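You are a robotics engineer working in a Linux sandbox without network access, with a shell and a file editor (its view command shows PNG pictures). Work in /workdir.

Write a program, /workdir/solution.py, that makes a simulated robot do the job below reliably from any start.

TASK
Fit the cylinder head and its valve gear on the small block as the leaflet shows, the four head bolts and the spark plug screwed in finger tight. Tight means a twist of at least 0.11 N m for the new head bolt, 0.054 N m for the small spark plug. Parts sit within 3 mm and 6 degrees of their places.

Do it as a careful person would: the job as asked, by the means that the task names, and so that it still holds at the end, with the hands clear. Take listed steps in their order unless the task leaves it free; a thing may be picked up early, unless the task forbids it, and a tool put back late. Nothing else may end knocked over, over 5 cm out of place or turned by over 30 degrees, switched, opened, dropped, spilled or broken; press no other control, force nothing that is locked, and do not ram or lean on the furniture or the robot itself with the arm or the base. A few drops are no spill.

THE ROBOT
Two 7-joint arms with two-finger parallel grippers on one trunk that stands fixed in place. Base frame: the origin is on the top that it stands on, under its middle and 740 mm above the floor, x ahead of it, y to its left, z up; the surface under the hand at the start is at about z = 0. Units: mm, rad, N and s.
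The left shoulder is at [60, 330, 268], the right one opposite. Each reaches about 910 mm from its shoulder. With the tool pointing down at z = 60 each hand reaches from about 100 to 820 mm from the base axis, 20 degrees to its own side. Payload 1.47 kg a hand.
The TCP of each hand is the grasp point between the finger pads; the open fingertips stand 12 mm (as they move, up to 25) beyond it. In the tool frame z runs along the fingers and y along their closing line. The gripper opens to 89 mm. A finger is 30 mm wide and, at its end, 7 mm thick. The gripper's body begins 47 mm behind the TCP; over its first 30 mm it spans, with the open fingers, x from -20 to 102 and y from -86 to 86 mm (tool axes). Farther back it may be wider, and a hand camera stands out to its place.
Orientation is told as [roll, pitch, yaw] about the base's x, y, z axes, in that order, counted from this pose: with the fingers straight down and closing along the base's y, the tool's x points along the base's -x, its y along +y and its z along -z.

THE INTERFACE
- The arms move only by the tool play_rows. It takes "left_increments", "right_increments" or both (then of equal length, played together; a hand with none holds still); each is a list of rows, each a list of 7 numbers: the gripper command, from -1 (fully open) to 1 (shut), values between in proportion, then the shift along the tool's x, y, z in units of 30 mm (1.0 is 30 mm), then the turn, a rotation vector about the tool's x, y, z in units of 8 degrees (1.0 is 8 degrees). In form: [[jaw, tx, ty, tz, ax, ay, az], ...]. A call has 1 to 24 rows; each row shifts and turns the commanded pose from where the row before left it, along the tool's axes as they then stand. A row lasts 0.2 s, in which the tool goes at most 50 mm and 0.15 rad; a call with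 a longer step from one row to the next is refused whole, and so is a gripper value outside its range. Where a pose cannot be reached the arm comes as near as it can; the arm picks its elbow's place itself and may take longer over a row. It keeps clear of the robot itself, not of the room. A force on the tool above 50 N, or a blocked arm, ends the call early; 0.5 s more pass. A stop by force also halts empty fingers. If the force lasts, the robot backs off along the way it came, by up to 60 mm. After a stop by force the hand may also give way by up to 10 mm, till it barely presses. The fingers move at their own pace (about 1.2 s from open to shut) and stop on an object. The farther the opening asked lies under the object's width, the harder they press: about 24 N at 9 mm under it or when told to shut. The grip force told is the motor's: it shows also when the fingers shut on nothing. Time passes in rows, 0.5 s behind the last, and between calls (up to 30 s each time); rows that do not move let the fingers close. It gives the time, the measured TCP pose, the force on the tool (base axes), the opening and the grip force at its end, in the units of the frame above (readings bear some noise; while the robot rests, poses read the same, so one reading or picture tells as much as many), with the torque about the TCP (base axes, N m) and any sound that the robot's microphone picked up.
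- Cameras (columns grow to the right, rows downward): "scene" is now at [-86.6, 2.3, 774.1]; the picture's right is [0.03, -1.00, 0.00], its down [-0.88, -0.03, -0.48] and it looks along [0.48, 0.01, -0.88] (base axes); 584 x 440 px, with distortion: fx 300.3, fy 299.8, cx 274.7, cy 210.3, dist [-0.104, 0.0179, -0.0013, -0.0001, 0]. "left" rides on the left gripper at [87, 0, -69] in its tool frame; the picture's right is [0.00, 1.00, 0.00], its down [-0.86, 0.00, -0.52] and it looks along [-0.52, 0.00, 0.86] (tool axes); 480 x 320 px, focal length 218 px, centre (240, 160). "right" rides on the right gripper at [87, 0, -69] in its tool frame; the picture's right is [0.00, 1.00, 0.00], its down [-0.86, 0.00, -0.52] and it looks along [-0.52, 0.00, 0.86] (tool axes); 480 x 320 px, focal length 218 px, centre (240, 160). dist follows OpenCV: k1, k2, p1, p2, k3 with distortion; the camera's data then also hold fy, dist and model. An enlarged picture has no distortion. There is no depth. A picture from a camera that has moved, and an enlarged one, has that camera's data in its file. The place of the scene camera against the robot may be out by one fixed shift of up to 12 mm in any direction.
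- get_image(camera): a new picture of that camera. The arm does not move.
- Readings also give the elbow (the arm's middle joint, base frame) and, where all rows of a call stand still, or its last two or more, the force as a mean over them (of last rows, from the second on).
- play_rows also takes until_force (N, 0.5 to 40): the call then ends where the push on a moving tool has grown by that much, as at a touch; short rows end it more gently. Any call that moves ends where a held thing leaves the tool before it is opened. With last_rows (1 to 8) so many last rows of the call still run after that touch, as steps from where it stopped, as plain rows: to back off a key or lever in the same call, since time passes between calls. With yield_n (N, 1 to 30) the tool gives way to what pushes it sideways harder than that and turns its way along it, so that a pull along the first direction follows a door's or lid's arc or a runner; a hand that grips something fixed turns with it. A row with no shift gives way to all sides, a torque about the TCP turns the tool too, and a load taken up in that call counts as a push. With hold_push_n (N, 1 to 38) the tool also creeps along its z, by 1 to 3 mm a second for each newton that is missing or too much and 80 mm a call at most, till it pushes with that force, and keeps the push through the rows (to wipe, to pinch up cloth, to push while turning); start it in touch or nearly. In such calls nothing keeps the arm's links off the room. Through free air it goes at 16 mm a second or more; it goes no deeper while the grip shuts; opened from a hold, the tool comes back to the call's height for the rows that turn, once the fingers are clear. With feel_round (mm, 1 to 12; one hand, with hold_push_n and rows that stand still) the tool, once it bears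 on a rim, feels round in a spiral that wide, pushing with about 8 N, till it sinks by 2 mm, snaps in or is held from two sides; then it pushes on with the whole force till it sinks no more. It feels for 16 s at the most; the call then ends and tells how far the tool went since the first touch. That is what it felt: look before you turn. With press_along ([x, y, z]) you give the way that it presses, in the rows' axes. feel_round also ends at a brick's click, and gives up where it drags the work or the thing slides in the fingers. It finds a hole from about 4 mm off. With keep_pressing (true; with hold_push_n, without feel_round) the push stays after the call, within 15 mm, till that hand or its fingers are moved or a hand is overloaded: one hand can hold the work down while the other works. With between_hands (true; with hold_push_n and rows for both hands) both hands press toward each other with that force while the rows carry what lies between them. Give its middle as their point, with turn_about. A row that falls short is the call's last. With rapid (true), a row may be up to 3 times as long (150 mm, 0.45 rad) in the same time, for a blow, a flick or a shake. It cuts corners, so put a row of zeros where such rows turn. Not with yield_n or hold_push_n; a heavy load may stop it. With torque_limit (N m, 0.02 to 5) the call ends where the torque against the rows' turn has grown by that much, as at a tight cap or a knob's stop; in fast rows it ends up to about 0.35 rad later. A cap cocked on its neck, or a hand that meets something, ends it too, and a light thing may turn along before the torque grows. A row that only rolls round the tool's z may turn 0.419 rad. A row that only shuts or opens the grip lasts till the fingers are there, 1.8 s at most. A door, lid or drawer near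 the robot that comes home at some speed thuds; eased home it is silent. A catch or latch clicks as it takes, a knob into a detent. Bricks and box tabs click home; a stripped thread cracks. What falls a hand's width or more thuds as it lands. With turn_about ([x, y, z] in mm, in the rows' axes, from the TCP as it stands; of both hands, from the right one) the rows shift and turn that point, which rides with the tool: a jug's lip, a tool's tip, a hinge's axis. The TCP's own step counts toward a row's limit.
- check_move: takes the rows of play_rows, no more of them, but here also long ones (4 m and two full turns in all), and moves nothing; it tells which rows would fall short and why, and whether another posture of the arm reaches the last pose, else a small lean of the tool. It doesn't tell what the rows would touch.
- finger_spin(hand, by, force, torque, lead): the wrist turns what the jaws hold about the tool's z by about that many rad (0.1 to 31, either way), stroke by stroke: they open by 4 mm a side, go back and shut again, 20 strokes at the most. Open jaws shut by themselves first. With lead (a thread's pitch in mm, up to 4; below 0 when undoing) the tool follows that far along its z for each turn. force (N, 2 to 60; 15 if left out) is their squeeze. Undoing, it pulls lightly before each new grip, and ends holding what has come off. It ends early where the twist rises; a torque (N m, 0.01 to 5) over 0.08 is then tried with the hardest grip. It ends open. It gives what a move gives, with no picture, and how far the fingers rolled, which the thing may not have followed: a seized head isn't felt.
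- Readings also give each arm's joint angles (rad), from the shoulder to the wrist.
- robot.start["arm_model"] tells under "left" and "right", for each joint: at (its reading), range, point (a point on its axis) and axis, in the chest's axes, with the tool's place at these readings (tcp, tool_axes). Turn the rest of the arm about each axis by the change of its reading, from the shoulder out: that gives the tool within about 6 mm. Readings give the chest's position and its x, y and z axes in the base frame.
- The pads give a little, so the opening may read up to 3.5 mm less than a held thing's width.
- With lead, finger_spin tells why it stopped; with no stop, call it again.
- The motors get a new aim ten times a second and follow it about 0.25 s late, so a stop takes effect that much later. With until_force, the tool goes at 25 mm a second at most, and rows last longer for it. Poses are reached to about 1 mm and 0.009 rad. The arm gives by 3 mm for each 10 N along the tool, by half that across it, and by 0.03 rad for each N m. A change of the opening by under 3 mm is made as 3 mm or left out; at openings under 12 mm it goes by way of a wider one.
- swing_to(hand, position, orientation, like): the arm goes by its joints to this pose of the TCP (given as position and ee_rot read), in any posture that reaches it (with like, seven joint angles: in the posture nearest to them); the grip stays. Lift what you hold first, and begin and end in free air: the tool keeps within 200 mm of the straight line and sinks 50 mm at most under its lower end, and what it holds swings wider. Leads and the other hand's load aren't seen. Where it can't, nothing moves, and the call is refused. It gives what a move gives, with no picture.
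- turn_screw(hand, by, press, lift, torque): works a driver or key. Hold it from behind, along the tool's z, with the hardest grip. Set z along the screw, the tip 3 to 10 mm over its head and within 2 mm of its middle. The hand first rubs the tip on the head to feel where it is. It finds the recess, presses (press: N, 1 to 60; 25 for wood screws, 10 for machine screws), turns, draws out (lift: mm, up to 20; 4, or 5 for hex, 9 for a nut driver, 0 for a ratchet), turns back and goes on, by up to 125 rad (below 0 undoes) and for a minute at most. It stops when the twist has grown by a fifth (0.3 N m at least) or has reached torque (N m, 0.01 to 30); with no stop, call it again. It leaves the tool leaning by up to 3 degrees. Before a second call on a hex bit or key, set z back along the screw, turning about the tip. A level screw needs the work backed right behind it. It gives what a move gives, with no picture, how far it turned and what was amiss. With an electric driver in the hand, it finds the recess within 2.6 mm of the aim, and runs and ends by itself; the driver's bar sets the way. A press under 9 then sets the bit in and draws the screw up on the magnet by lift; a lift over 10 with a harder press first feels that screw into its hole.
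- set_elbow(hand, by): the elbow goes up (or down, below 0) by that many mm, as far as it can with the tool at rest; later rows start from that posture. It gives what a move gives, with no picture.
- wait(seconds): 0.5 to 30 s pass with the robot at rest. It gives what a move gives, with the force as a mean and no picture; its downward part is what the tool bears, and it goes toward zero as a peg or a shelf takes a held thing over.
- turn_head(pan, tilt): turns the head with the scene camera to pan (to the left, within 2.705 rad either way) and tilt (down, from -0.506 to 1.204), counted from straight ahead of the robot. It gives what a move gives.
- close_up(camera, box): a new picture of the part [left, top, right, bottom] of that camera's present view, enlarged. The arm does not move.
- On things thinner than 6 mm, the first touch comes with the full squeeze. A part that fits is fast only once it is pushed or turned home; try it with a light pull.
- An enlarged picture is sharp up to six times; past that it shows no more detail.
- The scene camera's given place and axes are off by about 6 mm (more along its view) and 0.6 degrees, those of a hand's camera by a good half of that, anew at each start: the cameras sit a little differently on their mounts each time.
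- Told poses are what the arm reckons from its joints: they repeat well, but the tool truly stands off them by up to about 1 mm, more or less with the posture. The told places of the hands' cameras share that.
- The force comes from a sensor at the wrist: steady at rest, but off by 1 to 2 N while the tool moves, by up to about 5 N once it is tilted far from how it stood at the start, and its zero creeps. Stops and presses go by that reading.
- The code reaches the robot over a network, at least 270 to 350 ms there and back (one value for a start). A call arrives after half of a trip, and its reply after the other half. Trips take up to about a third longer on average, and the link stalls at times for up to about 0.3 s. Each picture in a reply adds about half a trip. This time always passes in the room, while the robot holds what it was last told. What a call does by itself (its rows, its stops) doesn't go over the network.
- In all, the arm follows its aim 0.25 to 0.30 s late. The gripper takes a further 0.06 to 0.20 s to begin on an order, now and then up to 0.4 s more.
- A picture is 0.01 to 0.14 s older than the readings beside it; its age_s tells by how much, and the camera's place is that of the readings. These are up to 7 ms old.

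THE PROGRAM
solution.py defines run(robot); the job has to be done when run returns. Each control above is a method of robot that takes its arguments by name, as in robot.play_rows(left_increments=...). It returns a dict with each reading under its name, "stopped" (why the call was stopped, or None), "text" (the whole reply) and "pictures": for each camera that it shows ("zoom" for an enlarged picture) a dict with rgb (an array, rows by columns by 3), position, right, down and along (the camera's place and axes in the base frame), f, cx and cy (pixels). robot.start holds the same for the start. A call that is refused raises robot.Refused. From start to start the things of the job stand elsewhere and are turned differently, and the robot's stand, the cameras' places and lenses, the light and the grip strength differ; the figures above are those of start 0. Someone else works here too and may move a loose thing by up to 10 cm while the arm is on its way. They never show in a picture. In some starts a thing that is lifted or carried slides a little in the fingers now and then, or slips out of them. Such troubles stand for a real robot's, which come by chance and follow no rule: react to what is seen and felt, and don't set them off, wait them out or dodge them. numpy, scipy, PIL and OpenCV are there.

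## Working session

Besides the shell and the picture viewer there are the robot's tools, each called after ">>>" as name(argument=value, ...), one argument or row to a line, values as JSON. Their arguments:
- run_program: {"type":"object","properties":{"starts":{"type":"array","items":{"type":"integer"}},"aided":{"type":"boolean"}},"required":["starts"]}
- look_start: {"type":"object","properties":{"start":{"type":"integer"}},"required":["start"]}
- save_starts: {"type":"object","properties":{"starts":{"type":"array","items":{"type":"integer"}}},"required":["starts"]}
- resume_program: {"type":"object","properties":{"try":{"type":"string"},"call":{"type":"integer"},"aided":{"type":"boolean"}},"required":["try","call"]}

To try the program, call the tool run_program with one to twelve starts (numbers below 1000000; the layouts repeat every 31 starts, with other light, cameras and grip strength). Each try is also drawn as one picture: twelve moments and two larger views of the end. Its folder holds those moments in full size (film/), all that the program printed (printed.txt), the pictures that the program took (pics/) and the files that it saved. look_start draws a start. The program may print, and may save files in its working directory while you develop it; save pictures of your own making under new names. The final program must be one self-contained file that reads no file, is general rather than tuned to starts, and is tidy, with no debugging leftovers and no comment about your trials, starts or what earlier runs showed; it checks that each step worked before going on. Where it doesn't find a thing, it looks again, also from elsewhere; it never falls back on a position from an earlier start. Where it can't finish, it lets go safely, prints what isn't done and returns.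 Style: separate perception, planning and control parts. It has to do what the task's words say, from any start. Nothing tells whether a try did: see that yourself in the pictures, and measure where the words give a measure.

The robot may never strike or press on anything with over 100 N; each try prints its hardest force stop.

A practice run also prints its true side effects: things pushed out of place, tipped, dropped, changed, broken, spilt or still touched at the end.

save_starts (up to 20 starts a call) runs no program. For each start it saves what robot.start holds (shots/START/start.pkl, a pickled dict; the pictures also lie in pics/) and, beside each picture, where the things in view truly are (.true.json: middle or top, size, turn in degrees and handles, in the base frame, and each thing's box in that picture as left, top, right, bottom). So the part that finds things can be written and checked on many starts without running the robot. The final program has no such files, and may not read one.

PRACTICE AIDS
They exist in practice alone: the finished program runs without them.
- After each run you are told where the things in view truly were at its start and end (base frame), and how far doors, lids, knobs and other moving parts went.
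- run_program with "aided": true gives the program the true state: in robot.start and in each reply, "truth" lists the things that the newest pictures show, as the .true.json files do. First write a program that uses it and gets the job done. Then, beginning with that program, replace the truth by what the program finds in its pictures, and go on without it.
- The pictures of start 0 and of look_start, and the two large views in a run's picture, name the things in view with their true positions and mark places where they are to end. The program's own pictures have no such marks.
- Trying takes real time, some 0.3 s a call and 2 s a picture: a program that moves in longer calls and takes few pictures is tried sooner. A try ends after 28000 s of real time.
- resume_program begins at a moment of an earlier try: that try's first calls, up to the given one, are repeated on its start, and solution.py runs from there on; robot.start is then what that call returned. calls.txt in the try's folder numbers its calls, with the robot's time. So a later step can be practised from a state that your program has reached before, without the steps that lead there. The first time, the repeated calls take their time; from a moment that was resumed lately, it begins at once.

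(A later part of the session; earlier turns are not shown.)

```bash
cd /workdir && cat src/c1_view.py src/c2_fit.py
```

```text
# ----------------------------------------------------------------------------------------------
# Perception: pictures
# ----------------------------------------------------------------------------------------------

@dataclass
class Camera:
    """What is learnt about a hand's camera on this run."""
    mount: Pose = Pose()        # its true place, counted from its told place
    wood: np.ndarray = None     # the bench's hue as it sees it


class View:
    """An enlarged picture with its pinhole camera, and the hand that may hide some of it."""

    def __init__(self, picture, camera, hand):
        self.rgb, self.f = picture['rgb'], picture['f']
        self.centre = np.array([picture['cx'], picture['cy']]) - 0.5
        self.told = Pose(picture['position'], np.transpose([picture[k] for k in ('right', 'down', 'along')]))
        self.camera, self.hand = camera, hand
        self._fields = {}

    @property
    def eye(self):
        return self.told @ self.camera.mount

    def project(self, points):
        eye = self.eye
        q = (np.asarray(points, float) - eye.p) @ eye.R
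        return self.centre + self.f * q[..., :2] / np.maximum(q[..., 2:], 1.0)

    def scale(self, point):
        """Pixels per mm at a point."""
        eye = self.eye
        return self.f / max(1.0, float((point - eye.p) @ eye.R[:, 2]))

    def inside(self, pixels, margin=2.0):
        height, width = self.rgb.shape[:2]
        return ((pixels >= margin) & (pixels <= [width - 1 - margin, height - 1 - margin])).all(-1)

    def shows(self, point, radius=0.0):
        """Whether the ball round a point lies in the picture; with a radius below 0, whether it touches it."""
        return bool(self.inside(self.project(point), radius * self.scale(point)))

    def sample(self, image, pixels):
        pixels = np.asarray(pixels, np.float32)
        return cv2.remap(image, pixels[..., 0], pixels[..., 1], cv2.INTER_LINEAR, borderMode=cv2.BORDER_REPLICATE)

    def smooth(self, blur):
        return cv2.GaussianBlur(self.rgb.astype(np.float32), (0, 0), blur)

    def colours(self):
        """Logarithmic brightness, and the hue as red against blue and as red and blue against green."""
        red, green, blue = cv2.split(np.log(self.smooth(1.2) + 6))
        return (red + green + blue) / 3, cv2.merge([red - blue, (red + blue) / 2 - green])

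    def material(self, name):
        """The pixels that have a material's colour."""
        if name not in self._fields:
            light, hue = self.colours()
            warm, purple = cv2.split(hue - self.camera.wood.astype(np.float32))
            bench = (np.hypot(warm / 0.17, purple / 0.03) < 1) & (light > 3.4)
            rack = (warm > -0.08) & (warm < 0.45) & (purple > 0.025)
            plate = (warm < -0.48) & (light > 3)
            self._fields.update(
                {'any': np.ones_like(bench), 'not bare': ~(bench | plate)}, ground=bench | rack | plate, plate=plate,
                steel=(warm < -0.15) & (warm > -0.56) & (purple > 0),
                blue=(warm < -0.7) & (purple > 0.09),
                orange=warm > 0.25,
                brass=(purple < -0.06) & (warm > -0.25) & (light > 4.5))
        return self._fields[name]

    def edge_field(self, blur):
        """Per pixel the doubled direction of the colour's slope, of length near 1 on a clear edge."""
        blur = max(1.0, round(2 * blur) / 2)
        if blur not in self._fields:
            image = self.smooth(blur)
            gx, gy = cv2.Sobel(image, -1, 1, 0, scale=blur / 8), cv2.Sobel(image, -1, 0, 1, scale=blur / 8)
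            xx, yy, xy = (gx * gx).sum(2), (gy * gy).sum(2), (gx * gy).sum(2)
            weight = xx + yy + (0.035 * (image.mean(2) + 25)) ** 2
            self._fields[blur] = cv2.merge([(xx - yy) / weight, 2 * xy / weight]).astype(np.float16)
        return self._fields[blur].astype(np.float32)


def bench_hue(views):
    """The commonest hue of the well lit pixels."""
    hues = np.vstack([hue[::4, ::4][light[::4, ::4] > 3.8] for light, hue in (view.colours() for view in views)])
    common = np.median(hues, 0)
    for radius in (0.2, 0.1, 0.08):
        common = np.median(hues[np.linalg.norm(hues - common, axis=1) < radius], 0)
    return common


class Grid:
    """Square cells over a rectangle of the bench; arrays on it are indexed [y, x]."""

    def __init__(self, low, high, pitch):
        self.low, self.pitch = np.array(low[:2], float), pitch
        self.shape = tuple(int(count) for count in np.ceil((np.array(high[:2]) - self.low) / pitch)[::-1])

    def cells(self, points):
        return (np.asarray(points)[..., :2] - self.low) / self.pitch

    def place(self, cells):
        return self.low + self.pitch * np.asarray(cells, float)

    def read(self, array, points):
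        column, row = np.moveaxis(np.clip(self.cells(points).round().astype(int), 0, np.array(self.shape[::-1]) - 1), -1, 0)
        return array[row, column]

    def fill(self, array, points, value):
        """Paints the convex hull of the points."""
        hull = cv2.convexHull((16 * self.cells(points)).round().astype(np.int32))
        return cv2.fillConvexPoly(array, hull, float(value), shift=4)

    def flatten(self, view, image, z):
        """An image of a view as it lies on the plane at height z; 0 where the view does not reach."""
        eye = view.eye
        lens = np.array([[view.f, 0, view.centre[0]], [0, view.f, view.centre[1]], [0, 0, 1]])
        plane = np.transpose([self.pitch * X, self.pitch * Y, [*self.low, z] - eye.p])
        return cv2.warpPerspective(image.astype(np.float32), lens @ eye.R.T @ plane, self.shape[::-1],
                                   flags=cv2.INTER_LINEAR | cv2.WARP_INVERSE_MAP)


# ----------------------------------------------------------------------------------------------
# Perception: fitting a part's model to the edges in pictures
# ----------------------------------------------------------------------------------------------

def visible_edges(part, view, others):
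    """The part's edge points that the view shows, with their pixels and their normals in the picture.

    Last comes the number of points that a wider picture from the same place would show.
    """
    eye = view.eye.p
    points, tangents = part.outline(eye)
    for other in (part, view.hand, *others):
        aside = np.linalg.norm(np.cross(other.middle - eye, unit(part.middle - eye)))
        if aside < other.kind.radius + part.kind.radius:
            clear = ~other.hides(points, eye)
            points, tangents = points[clear], tangents[clear]
    pixels = view.project(points)
    seen = view.inside(pixels)
    along = unit(view.project(points[seen] + 0.1 * tangents[seen]) - pixels[seen])
    return points[seen], pixels[seen], along @ [[0, 1], [-1, 0]], len(points)


def agreement(part, views, others=(), shifts=np.zeros((1, 3)), blur=0.4):
    """For each shift of the part, how well the pictures' edges run along the model's: about 0 to 1."""
    total, count, least = np.zeros(len(shifts)), 0, 12
    for view in views:
        points, pixels, normals, unhidden = visible_edges(part, view, others)
        if len(points):
            doubled = np.stack([normals[:, 0] ** 2 - normals[:, 1] ** 2, 2 * normals[:, 0] * normals[:, 1]], 1)
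            found = view.sample(view.edge_field(blur * view.scale(part.middle)), view.project(points + shifts[:, None]))
            total, count, least = total + (found * doubled).sum((1, 2)), count + len(points), max(least, 0.8 * unhidden)
    return total / max(count, least)


def align(part, views, others, reach, turns=(0,)):
    """The best of the level shifts within reach and of these turns, with its agreement."""
    pitch = max(0.7, reach / 12)
    steps = pitch * np.arange(-int(reach / pitch), int(reach / pitch) + 1)
    shifts = np.array([[x, y, 0] for x in steps for y in steps if np.hypot(x, y) <= reach])
    results = []
    for turn in turns:
        turned = part.pose.turned(Z, turn, part.middle)
        scores = agreement(Part(part.kind, turned), views, others, shifts, 0.8 * pitch)
        results.append((scores.max(), Part(part.kind, turned.shifted(shifts[scores.argmax()]))))
    return max(results, key=lambda result: result[0])


@dataclass
class Matches:
    """Model points, in the part's own frame, and the edges found for them in one view."""
    view: View
    points: np.ndarray
    pixels: np.ndarray
    normals: np.ndarray
    weights: np.ndarray

    def misses(self, pose):
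        """By how many mm each model point misses its edge, weighted."""
        return ((self.view.project(pose(self.points)) - self.pixels) * self.normals).sum(1) * self.weights


def match_edges(part, view, others, reach):
    """Looks across each visible model edge, as far as `reach`, for the clearest step in colour."""
    points, pixels, normals, _ = visible_edges(part, view, others)
    if not len(points):
        return None
    scale = view.scale(part.middle)
    span = max(2.5, reach * scale)
    offsets = np.linspace(-span, span, 21)
    pitch = offsets[1] - offsets[0]
    profiles = view.sample(view.smooth(max(0.8, span / 6)), pixels[:, None] + offsets[:, None] * normals[:, None])
    slopes = np.linalg.norm(np.gradient(profiles, axis=1), axis=2) / (profiles.mean((1, 2)) + 25)[:, None]
    rows, best = np.arange(len(points)), (slopes * (1 - 0.6 * (offsets / span) ** 2)).argmax(1).clip(1, 19)
    before, peak, after = (slopes[rows, best + step] for step in (-1, 0, 1))
    between = np.clip((after - before) / np.maximum(2 * (2 * peak - before - after), 1e-6), -1, 1)
    found = pixels + (offsets[best] + between * pitch)[:, None] * normals
    strength = peak / pitch * max(1.0, span / 6)
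    weights = strength / np.hypot(strength, 0.04) * (peak >= 0.97 * np.maximum(before, after)) * view.inside(found)
    return Matches(view, part.pose.inverse()(points), found, normals, weights / scale)


def moved(pose, about, freedoms, amounts):
    """The pose after so many steps of each freedom; a freedom is a shift and a turn about a point."""
    twist = np.asarray(amounts) @ freedoms
    return pose.turned(twist[3:], 1, about).shifted(twist[:3])


def freedoms_of(shifts=(), turns=()):
    """Ways to move, each as long as the move that is to be expected along it."""
    return np.array([[*shift, 0, 0, 0] for shift in shifts] + [[0, 0, 0, *turn] for turn in turns], float)


def refine(part, views, others, freedoms, reaches=(1.6, 1.0, 0.6), about=None):
    """Moves the part along its freedoms until its edges lie on those in the views."""
    start, about, amounts = part.pose, part.middle if about is None else about, np.zeros(len(freedoms))
    for reach in reaches:
        matches = [found for found in (match_edges(part, view, others, reach) for view in views) if found]

        def misses(trial):
            pose = moved(start, about, freedoms, trial)
            return np.concatenate([found.misses(pose) for found in matches] + [0.3 * trial])

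        amounts = least_squares(misses, amounts, loss='cauchy', f_scale=reach / 4, max_nfev=12).x
        part = Part(part.kind, moved(start, about, freedoms, amounts))
    return part


def best_views(views, part, count=3):
    """The views of a part from the few places that look down on it most steeply."""
    showing = [view for view in views if view.inside(view.project(part.outline(view.eye.p)[0])).mean() > 0.1]
    slants = [round(1 - unit(view.eye.p - part.middle)[2], 3) for view in showing]
    return [view for view, slant in zip(showing, slants) if slant in sorted(set(slants))[:count]]


def locate(part, views, others=(), reach=6.0, turn=6.0, height_play=0.0):
    """Finds a part near where it is thought to be. Gives the agreement and the part as found."""
    half = np.ptp(part.pose(part.kind.corners)[:, :2], axis=0).max() / 2
    count = int(np.ceil(turn / np.degrees(1.8 / half))) if part.period else 0
    _, part = align(part, views, others, reach, turn / max(count, 1) * np.arange(-count, count + 1))
    freedoms = freedoms_of([3 * X, 3 * Y, height_play * Z], [6 * Z] if part.period else [])
    part = refine(part, views, others, freedoms, ((4, 3) if height_play > 8 else ()) + (1.6, 1.0, 0.6))
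    return float(agreement(part, views, others)[0]), part
```

```bash
cd /workdir && cat src/c3_search.py src/c4_scene.py
```

```text
# ----------------------------------------------------------------------------------------------
# Perception: searching the bench
# ----------------------------------------------------------------------------------------------

BENCH = Grid((-40, -800), (760, 800), 2.0)


def blanked(view, parts):
    """1 where a view shows none of these parts, else 0. Things may stand on the block's plate."""
    free = np.ones(view.rgb.shape[:2], np.uint8)
    for part in parts:
        if view.shows(part.middle, -part.kind.radius):
            for solid in part.kind.solids:
                if solid is not PLATE:
                    pixels = view.project(part.pose(solid.corners))
                    cv2.fillConvexPoly(free, cv2.convexHull(pixels.round().astype(np.int32)), 0)
    return cv2.erode(free, np.ones((5, 5)))


def material_map(views, material, z, known=()):
    """The share of the views that see a material at each cell of the plane at height z."""
    sums = np.zeros((*BENCH.shape, 2), np.float32)
    for view in views:
        free = blanked(view, known)
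        sums += BENCH.flatten(view, cv2.merge([free, free * view.material(material)]), z)
    return sums[..., 1] / np.maximum(sums[..., 0], 0.5)


def signed_distance(mask):
    """For each cell of the bench the mm to the mask; below 0 inside it."""
    outside, inside = (cv2.distanceTransform(side.astype(np.uint8), cv2.DIST_L2, 5) for side in (~mask, mask))
    return BENCH.pitch * np.clip(outside - inside, -500, 500)


def find_clutter(views):
    """Where the bench ends, or bears something wider than any part: the leaflet, a bottle, the robot."""
    labels, _ = ndimage.label(material_map(views, 'ground', 0) > 0.2)
    taken = labels != 1 + np.bincount(labels.ravel())[1:].argmax()
    core = (signed_distance(taken) < -54) | (signed_distance(labels == 0) < -30) & (material_map(views, 'any', 0) < 0.5)
    clutter = (taken & (signed_distance(core) < 80)).astype(np.uint8)
    for centre, radius in ROBOT_FEET:
        BENCH.fill(clutter, ring(centre, radius)[:, 0], 1)
    return clutter > 0


def likely_places(part, views, known, clutter, count):
    """The part, shifted and turned to where a patch of its colour has its size and shape."""
    solids = [part.pose(solid.corners) for solid in part.kind.solids]
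    corners = np.vstack(solids)[:, :2]
    share = material_map(views, part.kind.material, solids[0][:, 2].max(), known)
    half = BENCH.pitch * np.ceil(np.hypot(*corners.T).max() / BENCH.pitch + 4)
    stamp = Grid([-half] * 2, [half + BENCH.pitch / 2] * 2, BENCH.pitch)
    rim_weight = 2.5 if part.kind.radius < 50 else 1.2
    yaws, scores = np.arange(0, max(part.period, 1), 10), []
    for yaw in yaws:
        inner = np.zeros(stamp.shape, np.float32)
        for points in solids:
            stamp.fill(inner, points @ rotation(Z, yaw).T, 1)
        rim = cv2.dilate(inner, np.ones((7, 7))) - inner
        scores.append(cv2.filter2D(share ** 2, -1, inner / inner.sum() - rim_weight * rim / rim.sum()))
    best, best_yaw = np.max(scores, 0), yaws[np.argmax(scores, 0)]
    window = 2 * int(np.ptp(corners, axis=0).min() / 2 / BENCH.pitch + 1) + 1
    peaks = (best == ndimage.maximum_filter(best, window)) & (best > 0.02) & (signed_distance(clutter) > 4)
    rows, columns = np.nonzero(peaks)
    order = np.argsort(-best[rows, columns])[:count]
    return [Part(part.kind, Pose.level([*BENCH.place((column, row)), 0], best_yaw[row, column]) @ part.pose)
            for row, column in zip(rows[order], columns[order])]


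def resting(part, known):
    """The part, lifted onto the block's plate where it would else be sunk in it."""
    corners = part.pose(part.kind.corners)
    for block in (other for other in known if other.kind is BLOCK):
        own = block.pose.inverse()(corners)
        sunk = (PLATE.distance(own * [1, 1, 0] + Z) < -0.5) & (own[:, 2] < PLATE.high[2])
        feet = own[:, 2] < own[:, 2].min() + 2
        if sunk[feet].mean() > 0.6:
            return part.moved(Pose((PLATE.high[2] - own[:, 2].min()) * Z))
        if sunk.any():
            return part.moved(Pose((PLATE.high[2] - own[sunk, 2].min()) / 2 * Z))
    return part


def search(kind, views, known, clutter, poses=None, height_play=0.0):
    """The parts of a kind that the views show, apart from those known, each with its agreement, the best first."""
    results = []
    for pose in poses or kind.laid_out:
        for guess in likely_places(Part(kind, pose), views, known, clutter, kind.count + int(2 + 80 / kind.radius)):
            guess = resting(guess, known)
            near = best_views(views, guess)
            for flip in ((0, 180) if guess.period == 360 else (0,)) if near else ():
                part = Part(kind, guess.pose.turned(Z, flip, guess.middle))
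                results.append(locate(part, near, known, 5 + kind.radius / 10, 30 if guess.period == 60 else 8, height_play))
    found = []
    for score, part in sorted(results, key=lambda result: -result[0]):
        if not any(min(other.distance(part.middle), part.distance(other.middle)) < 2 for other in [*known, *(p for _, p in found)]):
            found.append((score, part))
    return found


def calibrate(camera, views, block):
    """Learns the camera's mount from views of the bare deck. Gives the block as this camera then sees it."""
    sightings = [(view, *locate(block, [view], reach=12, turn=2, height_play=12)) for view in views]
    matches = [match_edges(seen, view, (), 0.6) for view, score, seen in sightings if score > 0.7]
    spread = np.array([4, 4, 7, 0.4, 0.4, 0.4, 10, 10, 3])

    def block_pose(values):
        return Pose.level([block.pose.p[0] + values[6], block.pose.p[1] + values[7], 0], block.pose.yaw + values[8])

    def misses(values):
        camera.mount = Pose(values[:3], rotation(values[3:6], 1))
        return np.concatenate([found.misses(block_pose(values)) for found in matches] + [values / spread])

    values = least_squares(misses, np.zeros(9), loss='soft_l1', f_scale=0.5).x
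    fitted = len(matches) >= 4 and np.median(np.abs(misses(values))) < 0.5
    return Part(BLOCK, block_pose(values)) if fitted else None


# ----------------------------------------------------------------------------------------------
# Perception: what stands where
# ----------------------------------------------------------------------------------------------

LEVELS = (6, 10, 18, 30, 44, 70, 100, 130, 165, 200, 240, 280)
CONVINCING = {CAMSHAFT: 0.22, PLUG: 0.42, DOWEL: 0.45}


def convincing(kind):
    """The least agreement at which a part is taken to be there."""
    return CONVINCING.get(kind, 0.5)


class Scene:
    """The parts as last seen, and the height of whatever else stands on the bench."""

    def __init__(self):
        self.views, self.loose, self.fitted = [], [], []
        self.clutter = np.zeros(BENCH.shape, bool)
        self.reliefs = []
        self.block = None

    @property
    def parts(self):
        return [self.block, *self.fitted, *self.loose] if self.block else []

    def besides(self, *parts):
        return [other for other in self.parts if other not in parts]

    def fitted_one(self, kind):
        return next(part for part in self.fitted if part.kind is kind)

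    def missing(self, kind):
        return kind.count - sum(part.kind is kind for part in self.fitted + self.loose)

    def see_block_at(self, pose):
        """Each arm has its own reckoning of the block; what is fitted on it goes along."""
        change = pose @ self.block.pose.inverse()
        for part in (self.block, *self.fitted):
            part.pose = change @ part.pose

    def find_block(self):
        self.clutter = find_clutter(self.views)
        cameras = {id(view.camera): view.camera for view in self.views}.values()
        results = [result for camera in cameras for result in search(
            BLOCK, [view for view in self.views if view.camera is camera], [], self.clutter, height_play=12)]
        score, block = max(results, key=lambda result: result[0], default=(0, None))
        if score > 0.6:
            self.block = Part(BLOCK, Pose.level(block.pose.p * [1, 1, 0], block.pose.yaw))

    def find_missing(self, views, kinds=LOOSE_KINDS):
        for kind in kinds:
            if self.missing(kind) > 0:
                found = search(kind, views, self.parts, self.clutter)[:self.missing(kind)]
                self.loose += [part for score, part in found if score > convincing(kind)]
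        self._line_up_washers()

    def _line_up_washers(self):
        """Washers on their rail get their x axis along it."""
        washers = [part for part in self.loose if part.kind is WASHER and part.on_stand]
        if len(washers) > 1:
            places = np.array([part.pose.p for part in washers])
            along = np.linalg.svd(places - places.mean(0))[2][0]
            for part in washers:
                part.pose = Pose.level(part.pose.p, bearing(along))

    def map_heights(self):
        """Racks get the height that goes with their parts; wider things reach up as far as no view sees through."""
        stuff = ndimage.binary_opening(material_map(self.views, 'not bare', 3, self.parts) > 0.7, np.ones((5, 5)))
        stuff = ndimage.binary_closing(stuff, np.ones((7, 7)))
        heights = 30.0 * stuff
        places = BENCH.place(np.moveaxis(np.indices(BENCH.shape)[::-1], 0, -1))
        nearest = np.full(BENCH.shape, 30.0)
        for part in (part for part in self.loose if part.on_stand and part.kind is not CAMSHAFT):
            beyond = np.linalg.norm(places - part.middle[:2], axis=-1) - part.kind.radius / 3
            heights[stuff & (beyond < nearest)] = part.kind.stand
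            nearest = np.minimum(nearest, beyond)
        foreign = stuff & (material_map(self.views, 'ground', 3) < 0.3)
        tall = self.clutter | foreign & (signed_distance(signed_distance(foreign) < -16) < 24)
        for below, level in zip(LEVELS[3:], LEVELS[4:]):
            heights[tall] = level
            tall &= material_map(self.views, 'ground', level) < 0.2
        self.reliefs = [signed_distance(heights > below) for below in (0, *LEVELS[:-1])]

    def clearance(self, points, besides=()):
        """For each point the mm to the nearest thing; below 0 inside it."""
        room = points[:, 2] + 1.0
        for level, relief in zip(LEVELS, self.reliefs):
            aside, above = BENCH.read(relief, points), points[:, 2] - level
            outside = np.hypot(np.maximum(aside, 0), np.maximum(above, 0))
            room = np.minimum(room, np.where(outside > 0, outside, np.maximum(aside, above)))
        for part in self.besides(*besides):
            near = np.linalg.norm(points - part.middle, axis=1) < part.kind.radius + 30
            if near.any():
                room[near] = np.minimum(room[near], part.distance(points[near]))
        return room
```

```bash
cd /workdir && cat src/d_plan.py src/e_control.py
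```

```text
# ----------------------------------------------------------------------------------------------
# Planning
# ----------------------------------------------------------------------------------------------

@dataclass(eq=False)
class Step:
    """One picture of the leaflet."""
    kind: Kind
    base: Kind              # the part that the seats are counted from
    seats: list
    entry: float            # how far above its seat the part is clear of all that guides it
    rim: float              # how far above its seat the surface lies that fingertips can land on
    push: float             # N to seat it with
    play: float             # how far off its seat it may be left, sideways
    thread: float = 0.0     # how far it is screwed in from where it is set down
    torque: float = 0.0     # N m to screw it in with


def seats_at(places, z):
    return [Pose((*place, z)) for place in places]


STEPS = [
    Step(DOWEL, BLOCK, seats_at(DOWEL_HOLES, DECK - 12), entry=12, rim=12, push=8, play=1.5),
    Step(GASKET, BLOCK, seats_at([(0, 0)], DECK), entry=12, rim=0, push=4, play=1.6),
    Step(HEAD, BLOCK, seats_at([(0, 0)], DECK + 2), entry=10, rim=0, push=10, play=1.6),
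    Step(SPRING, HEAD, seats_at(BORES, 12), entry=19, rim=19, push=3, play=2.6),
    Step(TAPPET, HEAD, seats_at(BORES, 19.9), entry=15, rim=11, push=7, play=1.8),
    Step(CAMSHAFT, HEAD, seats_at([(-3, 0)], 45), entry=12, rim=0, push=5, play=1.6),
    Step(CAP, HEAD, seats_at([(-38, 0), (38, 0)], 46), entry=10, rim=0, push=4, play=1.2),
    Step(WASHER, HEAD, seats_at(BOLT_HOLES, 60), entry=2, rim=0, push=3, play=1.4),
    Step(BOLT, HEAD, seats_at(BOLT_HOLES, -2), entry=65, rim=65, push=4, play=2.0, thread=8, torque=0.2),
    Step(PLUG, HEAD, seats_at([PLUG_HOLE], 16), entry=6, rim=4, push=4, play=2.5, thread=8, torque=0.1),
]
THREAD_PITCH = 1.25
ALL_ROUND = tuple(range(0, 360, 15))

# Per kind: where the fingertips go, the width there, the tool's yaws, and its shifts along its x.
HOLDS = {
    DOWEL: ([(0, 0, 14)], 10, ALL_ROUND, (0, -6, 6, -11, 11)),
    GASKET: ([(0, 32.6, -3), (0, -32.6, -3)], 23, (0, 180), (0,)),
    HEAD: ([(0, 0, 22)], 30, (0, 180), (0,)),
    SPRING: ([(0, 0, 16)], 17, ALL_ROUND, (0, -5, 5, -9, 9)),
    TAPPET: ([(0, 0, 12)], 22, ALL_ROUND, (0, -5, 5, -9, 9)),
    CAMSHAFT: ([(-52, 0, 12)], 6, (90, 270), (0,)),
    CAP: ([(0, 0, 3.5)], 56, (0, 180), (0, -4, 4)),
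    WASHER: ([(0, 0, -0.7)], 18, (0, 180), (0, -5, 5)),
    BOLT: ([(0, 0, 77)], 14, range(30, 360, 60), (0,)),
    PLUG: ([(0, 0, 50)], 10, ALL_ROUND, (0,)),
}
STEEPEST_LEAN = 46


@dataclass(eq=False)
class Grasp:
    tool: Pose      # in the part's frame
    width: int
    opening: int    # while the fingers come down
    gap: float      # how far above its seat the part is when the fingertips land
    cost: float

    @property
    def tips(self):
        return self.tool(fingertip(self.width) * Z)


@dataclass(eq=False)
class Transfer:
    side: str
    part: Part
    grasp: Grasp
    turn: Pose      # the turn, of those that the part's shape leaves free, with which it is seated
    cost: float

    @property
    def pick(self):
        return self.part.pose @ self.grasp.tool


def grasps(part, rim):
    points, width, yaws, shifts = HOLDS[part.kind]
    rolls = [0]
    if part.kind is CAMSHAFT:
        upright = np.degrees(np.arctan2(-part.pose.R[2, 1], part.pose.R[2, 2]))
        rolls = [roll for roll in range(0, 360, 5) if abs(wrap(roll - upright)) < STEEPEST_LEAN - 1]
    for point, yaw, shift, roll, spare in product(points, yaws, shifts, rolls, (12, 7)):
        tool = Pose.tool(point, yaw) @ Pose((shift, 0, -fingertip(width)))
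        yield Grasp(Pose(R=rotation(X, roll)) @ tool, width, width + spare, max(0, rim - point[2]),
                    (shift / 4) ** 2 + (12 - spare))


def seat_turns(kind):
    """The turns that a part may be seated with, each with its cost."""
    if kind is CAMSHAFT:
        return [(Pose(R=rotation(X, roll)), 200 * (roll != 0) + 3 * abs(roll)) for roll in range(-180, 180, 5)]
    return [(Pose.level((0, 0, 0), yaw), 0) for yaw in np.arange(0, 360, kind.period or 15)]


def strain(side, tool):
    """How awkward a pose is for an arm; infinite where it is out of reach."""
    wrist = tool(-200 * Z) - 200 * Z
    radius, twist = apart(wrist, SHOULDER[side]), abs(wrist_twist(side, tool))
    heights = (30, 130, 250, 370, 430)
    spare = min(radius - np.interp(wrist[2], heights, (172, 150, 130, 110, 110)),
                np.interp(wrist[2], heights, (722, 715, 680, 620, 570)) - radius)
    if spare < 0 or twist > 170 or tool.tilt > STEEPEST_LEAN:
        return np.inf
    return (max(0, 50 - spare) / 8) ** 2 + (twist / 90) ** 2 + (max(0, twist - 135) / 4) ** 2 + (tool.tilt / 8) ** 2


def crowding(scene, tool, width, besides):
    """The cost of how near the hand comes to other things, the fingers and the rest of it taken apart."""
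    points = hand_points(width)
    room = scene.clearance(tool(points), besides)
    cost = 0.0
    for part, wanted in ((points[:, 2] > -22, 5), (points[:, 2] <= -22, 18)):
        least = room[part].min()
        cost += 30 * max(0, 1 - least / wanted) ** 2 + 60 * max(0, 1 - least) + np.maximum(wanted - room[part], 0).mean()
    return cost


def transfers(scene, step, parts, seat, active, failed):
    """The ways to bring one of these parts to a seat, the best first. Ways like those that failed come late."""
    known = {}

    def cost_at(side, tool, width, part):
        cost = strain(side, tool)
        key = (*tool.p.round(1), *tool.R[:, :2].ravel().round(2), width)
        if np.isfinite(cost) and key not in known:
            known[key] = crowding(scene, tool, width, parts if part is None else [part])
        return cost + known.get(key, 0)

    ways = []
    for part, side in product(parts, SIDE_SIGN):
        turns = seat_turns(part.kind)
        for grasp in grasps(part, step.rim):
            pick = part.pose @ grasp.tool
            cost = grasp.cost + cost_at(side, pick, grasp.opening, part) + 8 * (side != active)
            cost += sum(40 * (side == way.side) * (1 + 3 * (np.linalg.norm(pick.turn_to(way.pick)) < 40))
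                        for way in failed if apart(way.part.middle, part.middle) < 10)
            if np.isfinite(cost):
                places = [(seat @ turn @ grasp.tool).shifted((grasp.gap + 2) * Z) for turn, _ in turns]
                costs = [extra + cost_at(side, place, grasp.width + 6, None) for place, (_, extra) in zip(places, turns)]
                ways += [Transfer(side, part, grasp, turns[index][0], cost + costs[index])
                         for index in np.argsort(costs)[:2] if np.isfinite(costs[index])]
    return sorted(ways, key=lambda way: way.cost)


def bulk(width, held):
    """Points all over the hand and what it holds, in the tool's frame."""
    points = hand_points(round(width))
    if held is None:
        return points
    return np.vstack([points] + [held.pose(solid.surface(10)) for solid in held.kind.solids])


def free_height(scene, tool, points, margin):
    """The lowest height, from the tool's own up, at which these points of it have room."""
    for rise in range(0, 320, 10):
        if scene.clearance(tool(points) + rise * Z).min() > margin:
            break
    return tool.p[2] + rise


def sweep(side, start, twist, goal):
    """Poses from start to goal in even steps round the shoulder, which never wind the wrist up."""
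    def polar(tool, turn):
        lean = Pose.tool(tool.p, tool.yaw).inverse() @ tool
        return np.array([bearing(tool.p - SHOULDER[side]), turn, apart(tool.p, SHOULDER[side]), tool.p[2], *Pose().turn_to(lean)])

    first, last = polar(start, twist), polar(goal, wrist_twist(side, goal))
    change = last - first
    length = np.linalg.norm([np.radians(change[0]) * max(first[2], last[2]), change[2], change[3]])
    count = int(np.ceil(max(1, length / 38, (abs(change[0] + change[1]) + np.linalg.norm(change[4:])) / 8)))
    poses = []
    for azimuth, turn, radius, z, *lean in first + np.linspace(0, 1, count + 1)[:, None] * change:
        poses.append(Pose.tool(SHOULDER[side] + radius * heading(azimuth) + z * Z, azimuth + turn + 180) @ Pose(R=rotation(lean, 1)))
    return poses


def route(scene, side, start, twist, goal, points):
    """Poses that lead from start to goal over all that stands between, and no higher than needed."""
    poses = sweep(side, start, twist, goal)
    floor = 55 - min((tool(points)[:, 2].min() - tool.p[2] for tool in (start, goal)))
    needed = [free_height(scene, tool.shifted(max(0, floor - tool.p[2]) * Z), points, 14) for tool in poses]
    needed = ndimage.maximum_filter1d(np.where(needed > np.array([tool.p[2] for tool in poses]) + 1, needed, 0), 3)
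    heights = np.maximum(needed, [tool.p[2] for tool in poses])
    heights = np.minimum(np.maximum.accumulate(heights), np.maximum.accumulate(heights[::-1])[::-1])
    path = [Pose((*tool.p[:2], z), tool.R) for tool, z in zip(poses, heights)] + [goal]
    return [tool for before, tool in zip([start] + path, path)
            if np.linalg.norm(tool.p - before.p) + np.linalg.norm(before.turn_to(tool)) > 0.3]


def viewpoint(target, yaw, height, lean):
    """The upright tool whose camera looks at a target from this height, so many degrees off the vertical."""
    axes = Pose.tool((0, 0, 0), yaw)
    return axes.shifted(target + height * Z + axes(X) * height * np.tan(np.radians(lean)) - axes(HAND_CAMERA.p))


def viewpoints(scene, side, target, yaw, width, height=170, lean=12):
    """Poses in reach and in the clear that show a target steeply, those most like the wish first."""
    options = []
    for turn, rise, slant in product((0, -30, 30, -70, 70, 180), (0, 35, 70, 120), (lean, 22, 32)):
        tool = viewpoint(target, yaw + turn, height + rise, slant)
        options.append((abs(turn) / 2 + rise / 8 + abs(slant - lean) + strain(side, tool) / 4, tool))
    for cost, tool in sorted(options, key=lambda option: option[0]):
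        if np.isfinite(cost) and scene.clearance(tool(hand_points(round(width)))).min() > 14:
            if not any(part.hides(target[None] + 2 * Z, tool(HAND_CAMERA.p))[0] for part in scene.parts if part.distance(target) > 3):
                yield tool


def park_pose(side):
    azimuth = 65 * SIDE_SIGN[side]
    return Pose.tool(SHOULDER[side] + 330 * heading(azimuth) + 400 * Z, azimuth + 180)


def survey_poses(side, again):
    """A sweep high over the arm's half of the bench; when it has to look again, from other places."""
    xs, ys, yaw = ((170, 310, 450, 560), (600, 330, 60), 180) if again else ((220, 400, 580), (480, 150), 180)
    places = [(x, y * SIDE_SIGN[side], 370) for index, y in enumerate(ys) for x in xs[::(-1) ** index]]
    return [tool for tool in (Pose.tool(place, yaw) for place in places) if np.isfinite(strain(side, tool))]


def calibration_poses(scene, side):
    """Views of the deck from two heights at each of three turns of the wrist."""
    deck = scene.block.pose(DECK * Z)
    plain = bearing(deck - SHOULDER[side]) + 180
    wishes = ((-90, 170, 17), (-90, 270, 30), (0, 170, 30), (0, 270, 12), (90, 270, 30), (90, 170, 17))
    poses = (next(viewpoints(scene, side, deck, plain + twist, FULL_OPENING, height, lean), None) for twist, height, lean in wishes)
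    return [tool for tool in poses if tool is not None]


# ----------------------------------------------------------------------------------------------
# Control
# ----------------------------------------------------------------------------------------------

class Arm:
    """Moves one arm to poses in the base frame and takes pictures with its camera."""

    ROW_MM, ROW_DEGREES, ROWS_PER_CALL = 30.0, 8.0, 24

    def __init__(self, robot, side, readings):
        self.robot, self.side, self.readings = robot, side, readings
        self.aim = self.pose
        self.jaw = self._jaw_for(self.width)
        self.camera = Camera()

    # Readings

    def _reading(self, name):
        return self.readings[f'{self.side}_{name}']

    @property
    def pose(self):
        axes = Rotation.from_euler('xyz', self._reading('ee_rot')).as_matrix() @ TOOL_DOWN
        return Pose(self._reading('position'), axes)

    @property
    def width(self):
        return self._reading('grip_width')

    @property
    def force(self):
        return np.array(self._reading('force'), float)

    @property
    def twist(self):
        """The wrist's turn from the middle of its range."""
        last_joint = np.degrees(self._reading('joint angles')[6]) * SIDE_SIGN[self.side]
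        twist = wrist_twist(self.side, self.pose)
        return twist + 360 * round((last_joint - twist) / 360)

    # Rows

    @staticmethod
    def _jaw_for(width):
        return float(np.clip(1 - 2 * width / FULL_OPENING, -1, 1))

    def _rows(self, goals, step, turn):
        """Rows through the goals, rounded as the robot rounds them, each with the pose it ends at."""
        rows, at = [], self.aim
        for goal in goals:
            start, spin = at, at.turn_to(goal)
            count = int(np.ceil(max(np.linalg.norm(goal.p - start.p) / step, np.linalg.norm(spin) / turn, 1)))
            for share in np.arange(1, count + 1) / count:
                wanted = Pose(start.p + share * (goal.p - start.p), rotation(spin, share) @ start.R)
                shift = (at.R.T @ (wanted.p - at.p)).round(1)
                angles = (at.R.T @ at.turn_to(wanted)).round(1)
                at = at @ Pose(shift, rotation(angles, 1))
                row = [self.jaw, *(shift / self.ROW_MM), *(angles / self.ROW_DEGREES)]
                rows.append(([float(value) for value in row], at))
        return rows

    def _play(self, rows, **options):
        reply = self.robot.play_rows(**{f'{self.side}_increments': rows}, **options)
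        self.readings.update(reply)
        return reply

    def _still(self, count, **options):
        return self._play([[self.jaw] + [0.0] * 6] * count, **options)

    def _anchor(self):
        """Keeps the reckoned aim within the arm's known play of the measured pose."""
        pose = self.pose
        spin = np.clip(pose.turn_to(self.aim), -0.25, 0.25)
        self.aim = Pose(pose.p + np.clip(self.aim.p - pose.p, -0.5, 0.5), rotation(spin, 1) @ pose.R)

    # Moves

    def can_reach(self, goals):
        goals = goals or [self.aim]
        for thin in range(1, len(goals) + 1):
            rows = [row for row, _ in self._rows(goals[::-thin][::-1], 600, 120)]
            if len(rows) <= self.ROWS_PER_CALL:
                break
        reply = self.robot.check_move(**{f'{self.side}_increments': rows})
        return 'fall short' not in reply['text']

    def move(self, *goals, step=45.0, turn=8.3, **guard):
        """Goes through the goals. Tells whether it got to the last one."""
        rows = self._rows(goals, step, turn)
        for first in range(0, len(rows), self.ROWS_PER_CALL):
            batch = rows[first:first + self.ROWS_PER_CALL]
            reply = self._play([row for row, _ in batch], **guard)
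            if reply['stopped'] or 'out of reach' in reply['text']:
                self.aim = self.pose
                return False
            self.aim = batch[-1][1]
        self._anchor()
        return True

    def settle(self, goal):
        """Goes to a goal nearby in free air and corrects what is left of the error."""
        for _ in range(3):
            if np.abs(goal.p - self.pose.p).max() < 0.55 and np.abs(self.pose.turn_to(goal)).max() < 0.3:
                break
            self.move(goal)

    def rise(self, by, **options):
        return self.move(self.aim.shifted(by * Z), **options)

    def press(self, force, seconds, **options):
        """Creeps along the tool until it pushes with this force."""
        reply = self._still(int(np.clip(seconds / 0.2, 2, self.ROWS_PER_CALL)), hold_push_n=force, **options)
        self.aim = self.pose
        return reply

    def grip(self, width):
        self.jaw = self._jaw_for(width)
        self._still(1)

    def spin(self, radians, torque):
        """Screws in what stands between the fingers."""
        reply = self.robot.finger_spin(hand=self.side, by=radians, torque=torque, lead=THREAD_PITCH)
        self.readings.update(reply)
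        self.aim, self.jaw = self.pose, self._jaw_for(self.width)
        return reply

    def swing(self, goal):
        """Goes by the joints to a goal, into the plain posture with the elbow up."""
        azimuth = bearing(goal.p - SHOULDER[self.side])
        like = [-SIDE_SIGN[self.side] * np.radians(azimuth), -0.4, 0.0, 1.9, 0.0, 1.6, 0.0]
        self.readings.update(self.robot.swing_to(
            hand=self.side, position=goal.p.tolist(), orientation=[0.0, 0.0, float(np.radians(goal.yaw))],
            like=[float(angle) for angle in like]))
        self.aim = self.pose

    # Pictures

    def pictures(self, left, top, width, tiles=1):
        """Enlarged views that tile a box of the camera's picture."""
        wide = 3 * int(np.ceil(width / tiles / 3))
        high = wide * 2 // 3
        left, top = int(np.clip(left, 0, 480 - tiles * wide)), int(np.clip(top, 0, 320 - tiles * high))
        views = []
        for row, column in np.ndindex(tiles, tiles):
            x, y = left + column * wide, top + row * high
            reply = self.robot.close_up(camera=self.side, box=[x, y, x + wide, y + high])
            self.readings.update(reply)
            views.append(View(reply['pictures']['zoom'], self.camera, Part(fingers(round(self.width)), self.pose)))
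        return views

    def overview(self):
        """All that the camera sees beside the fingers."""
        return self.pictures(102, 6, 276, tiles=2)

    def pictures_of(self, points, margin, tiles=1):
        """Enlarged views that take in these points, and so many mm round them."""
        seen = (self.pose @ HAND_CAMERA @ self.camera.mount).inverse()(points)
        depths = np.maximum(seen[:, 2:], 20)
        pixels = (240, 160) + HAND_FOCAL * seen[:, :2] / depths
        room = HAND_FOCAL * margin / depths
        low, high = np.clip([(pixels - room).min(0), (pixels + room).max(0)], 0, (480, 320))
        width = np.clip(max((high - low) * (1, 1.5)), 80 * tiles, 474)
        return self.pictures(*((low + high) / 2 - (width / 2, width / 3)), width, tiles)
```

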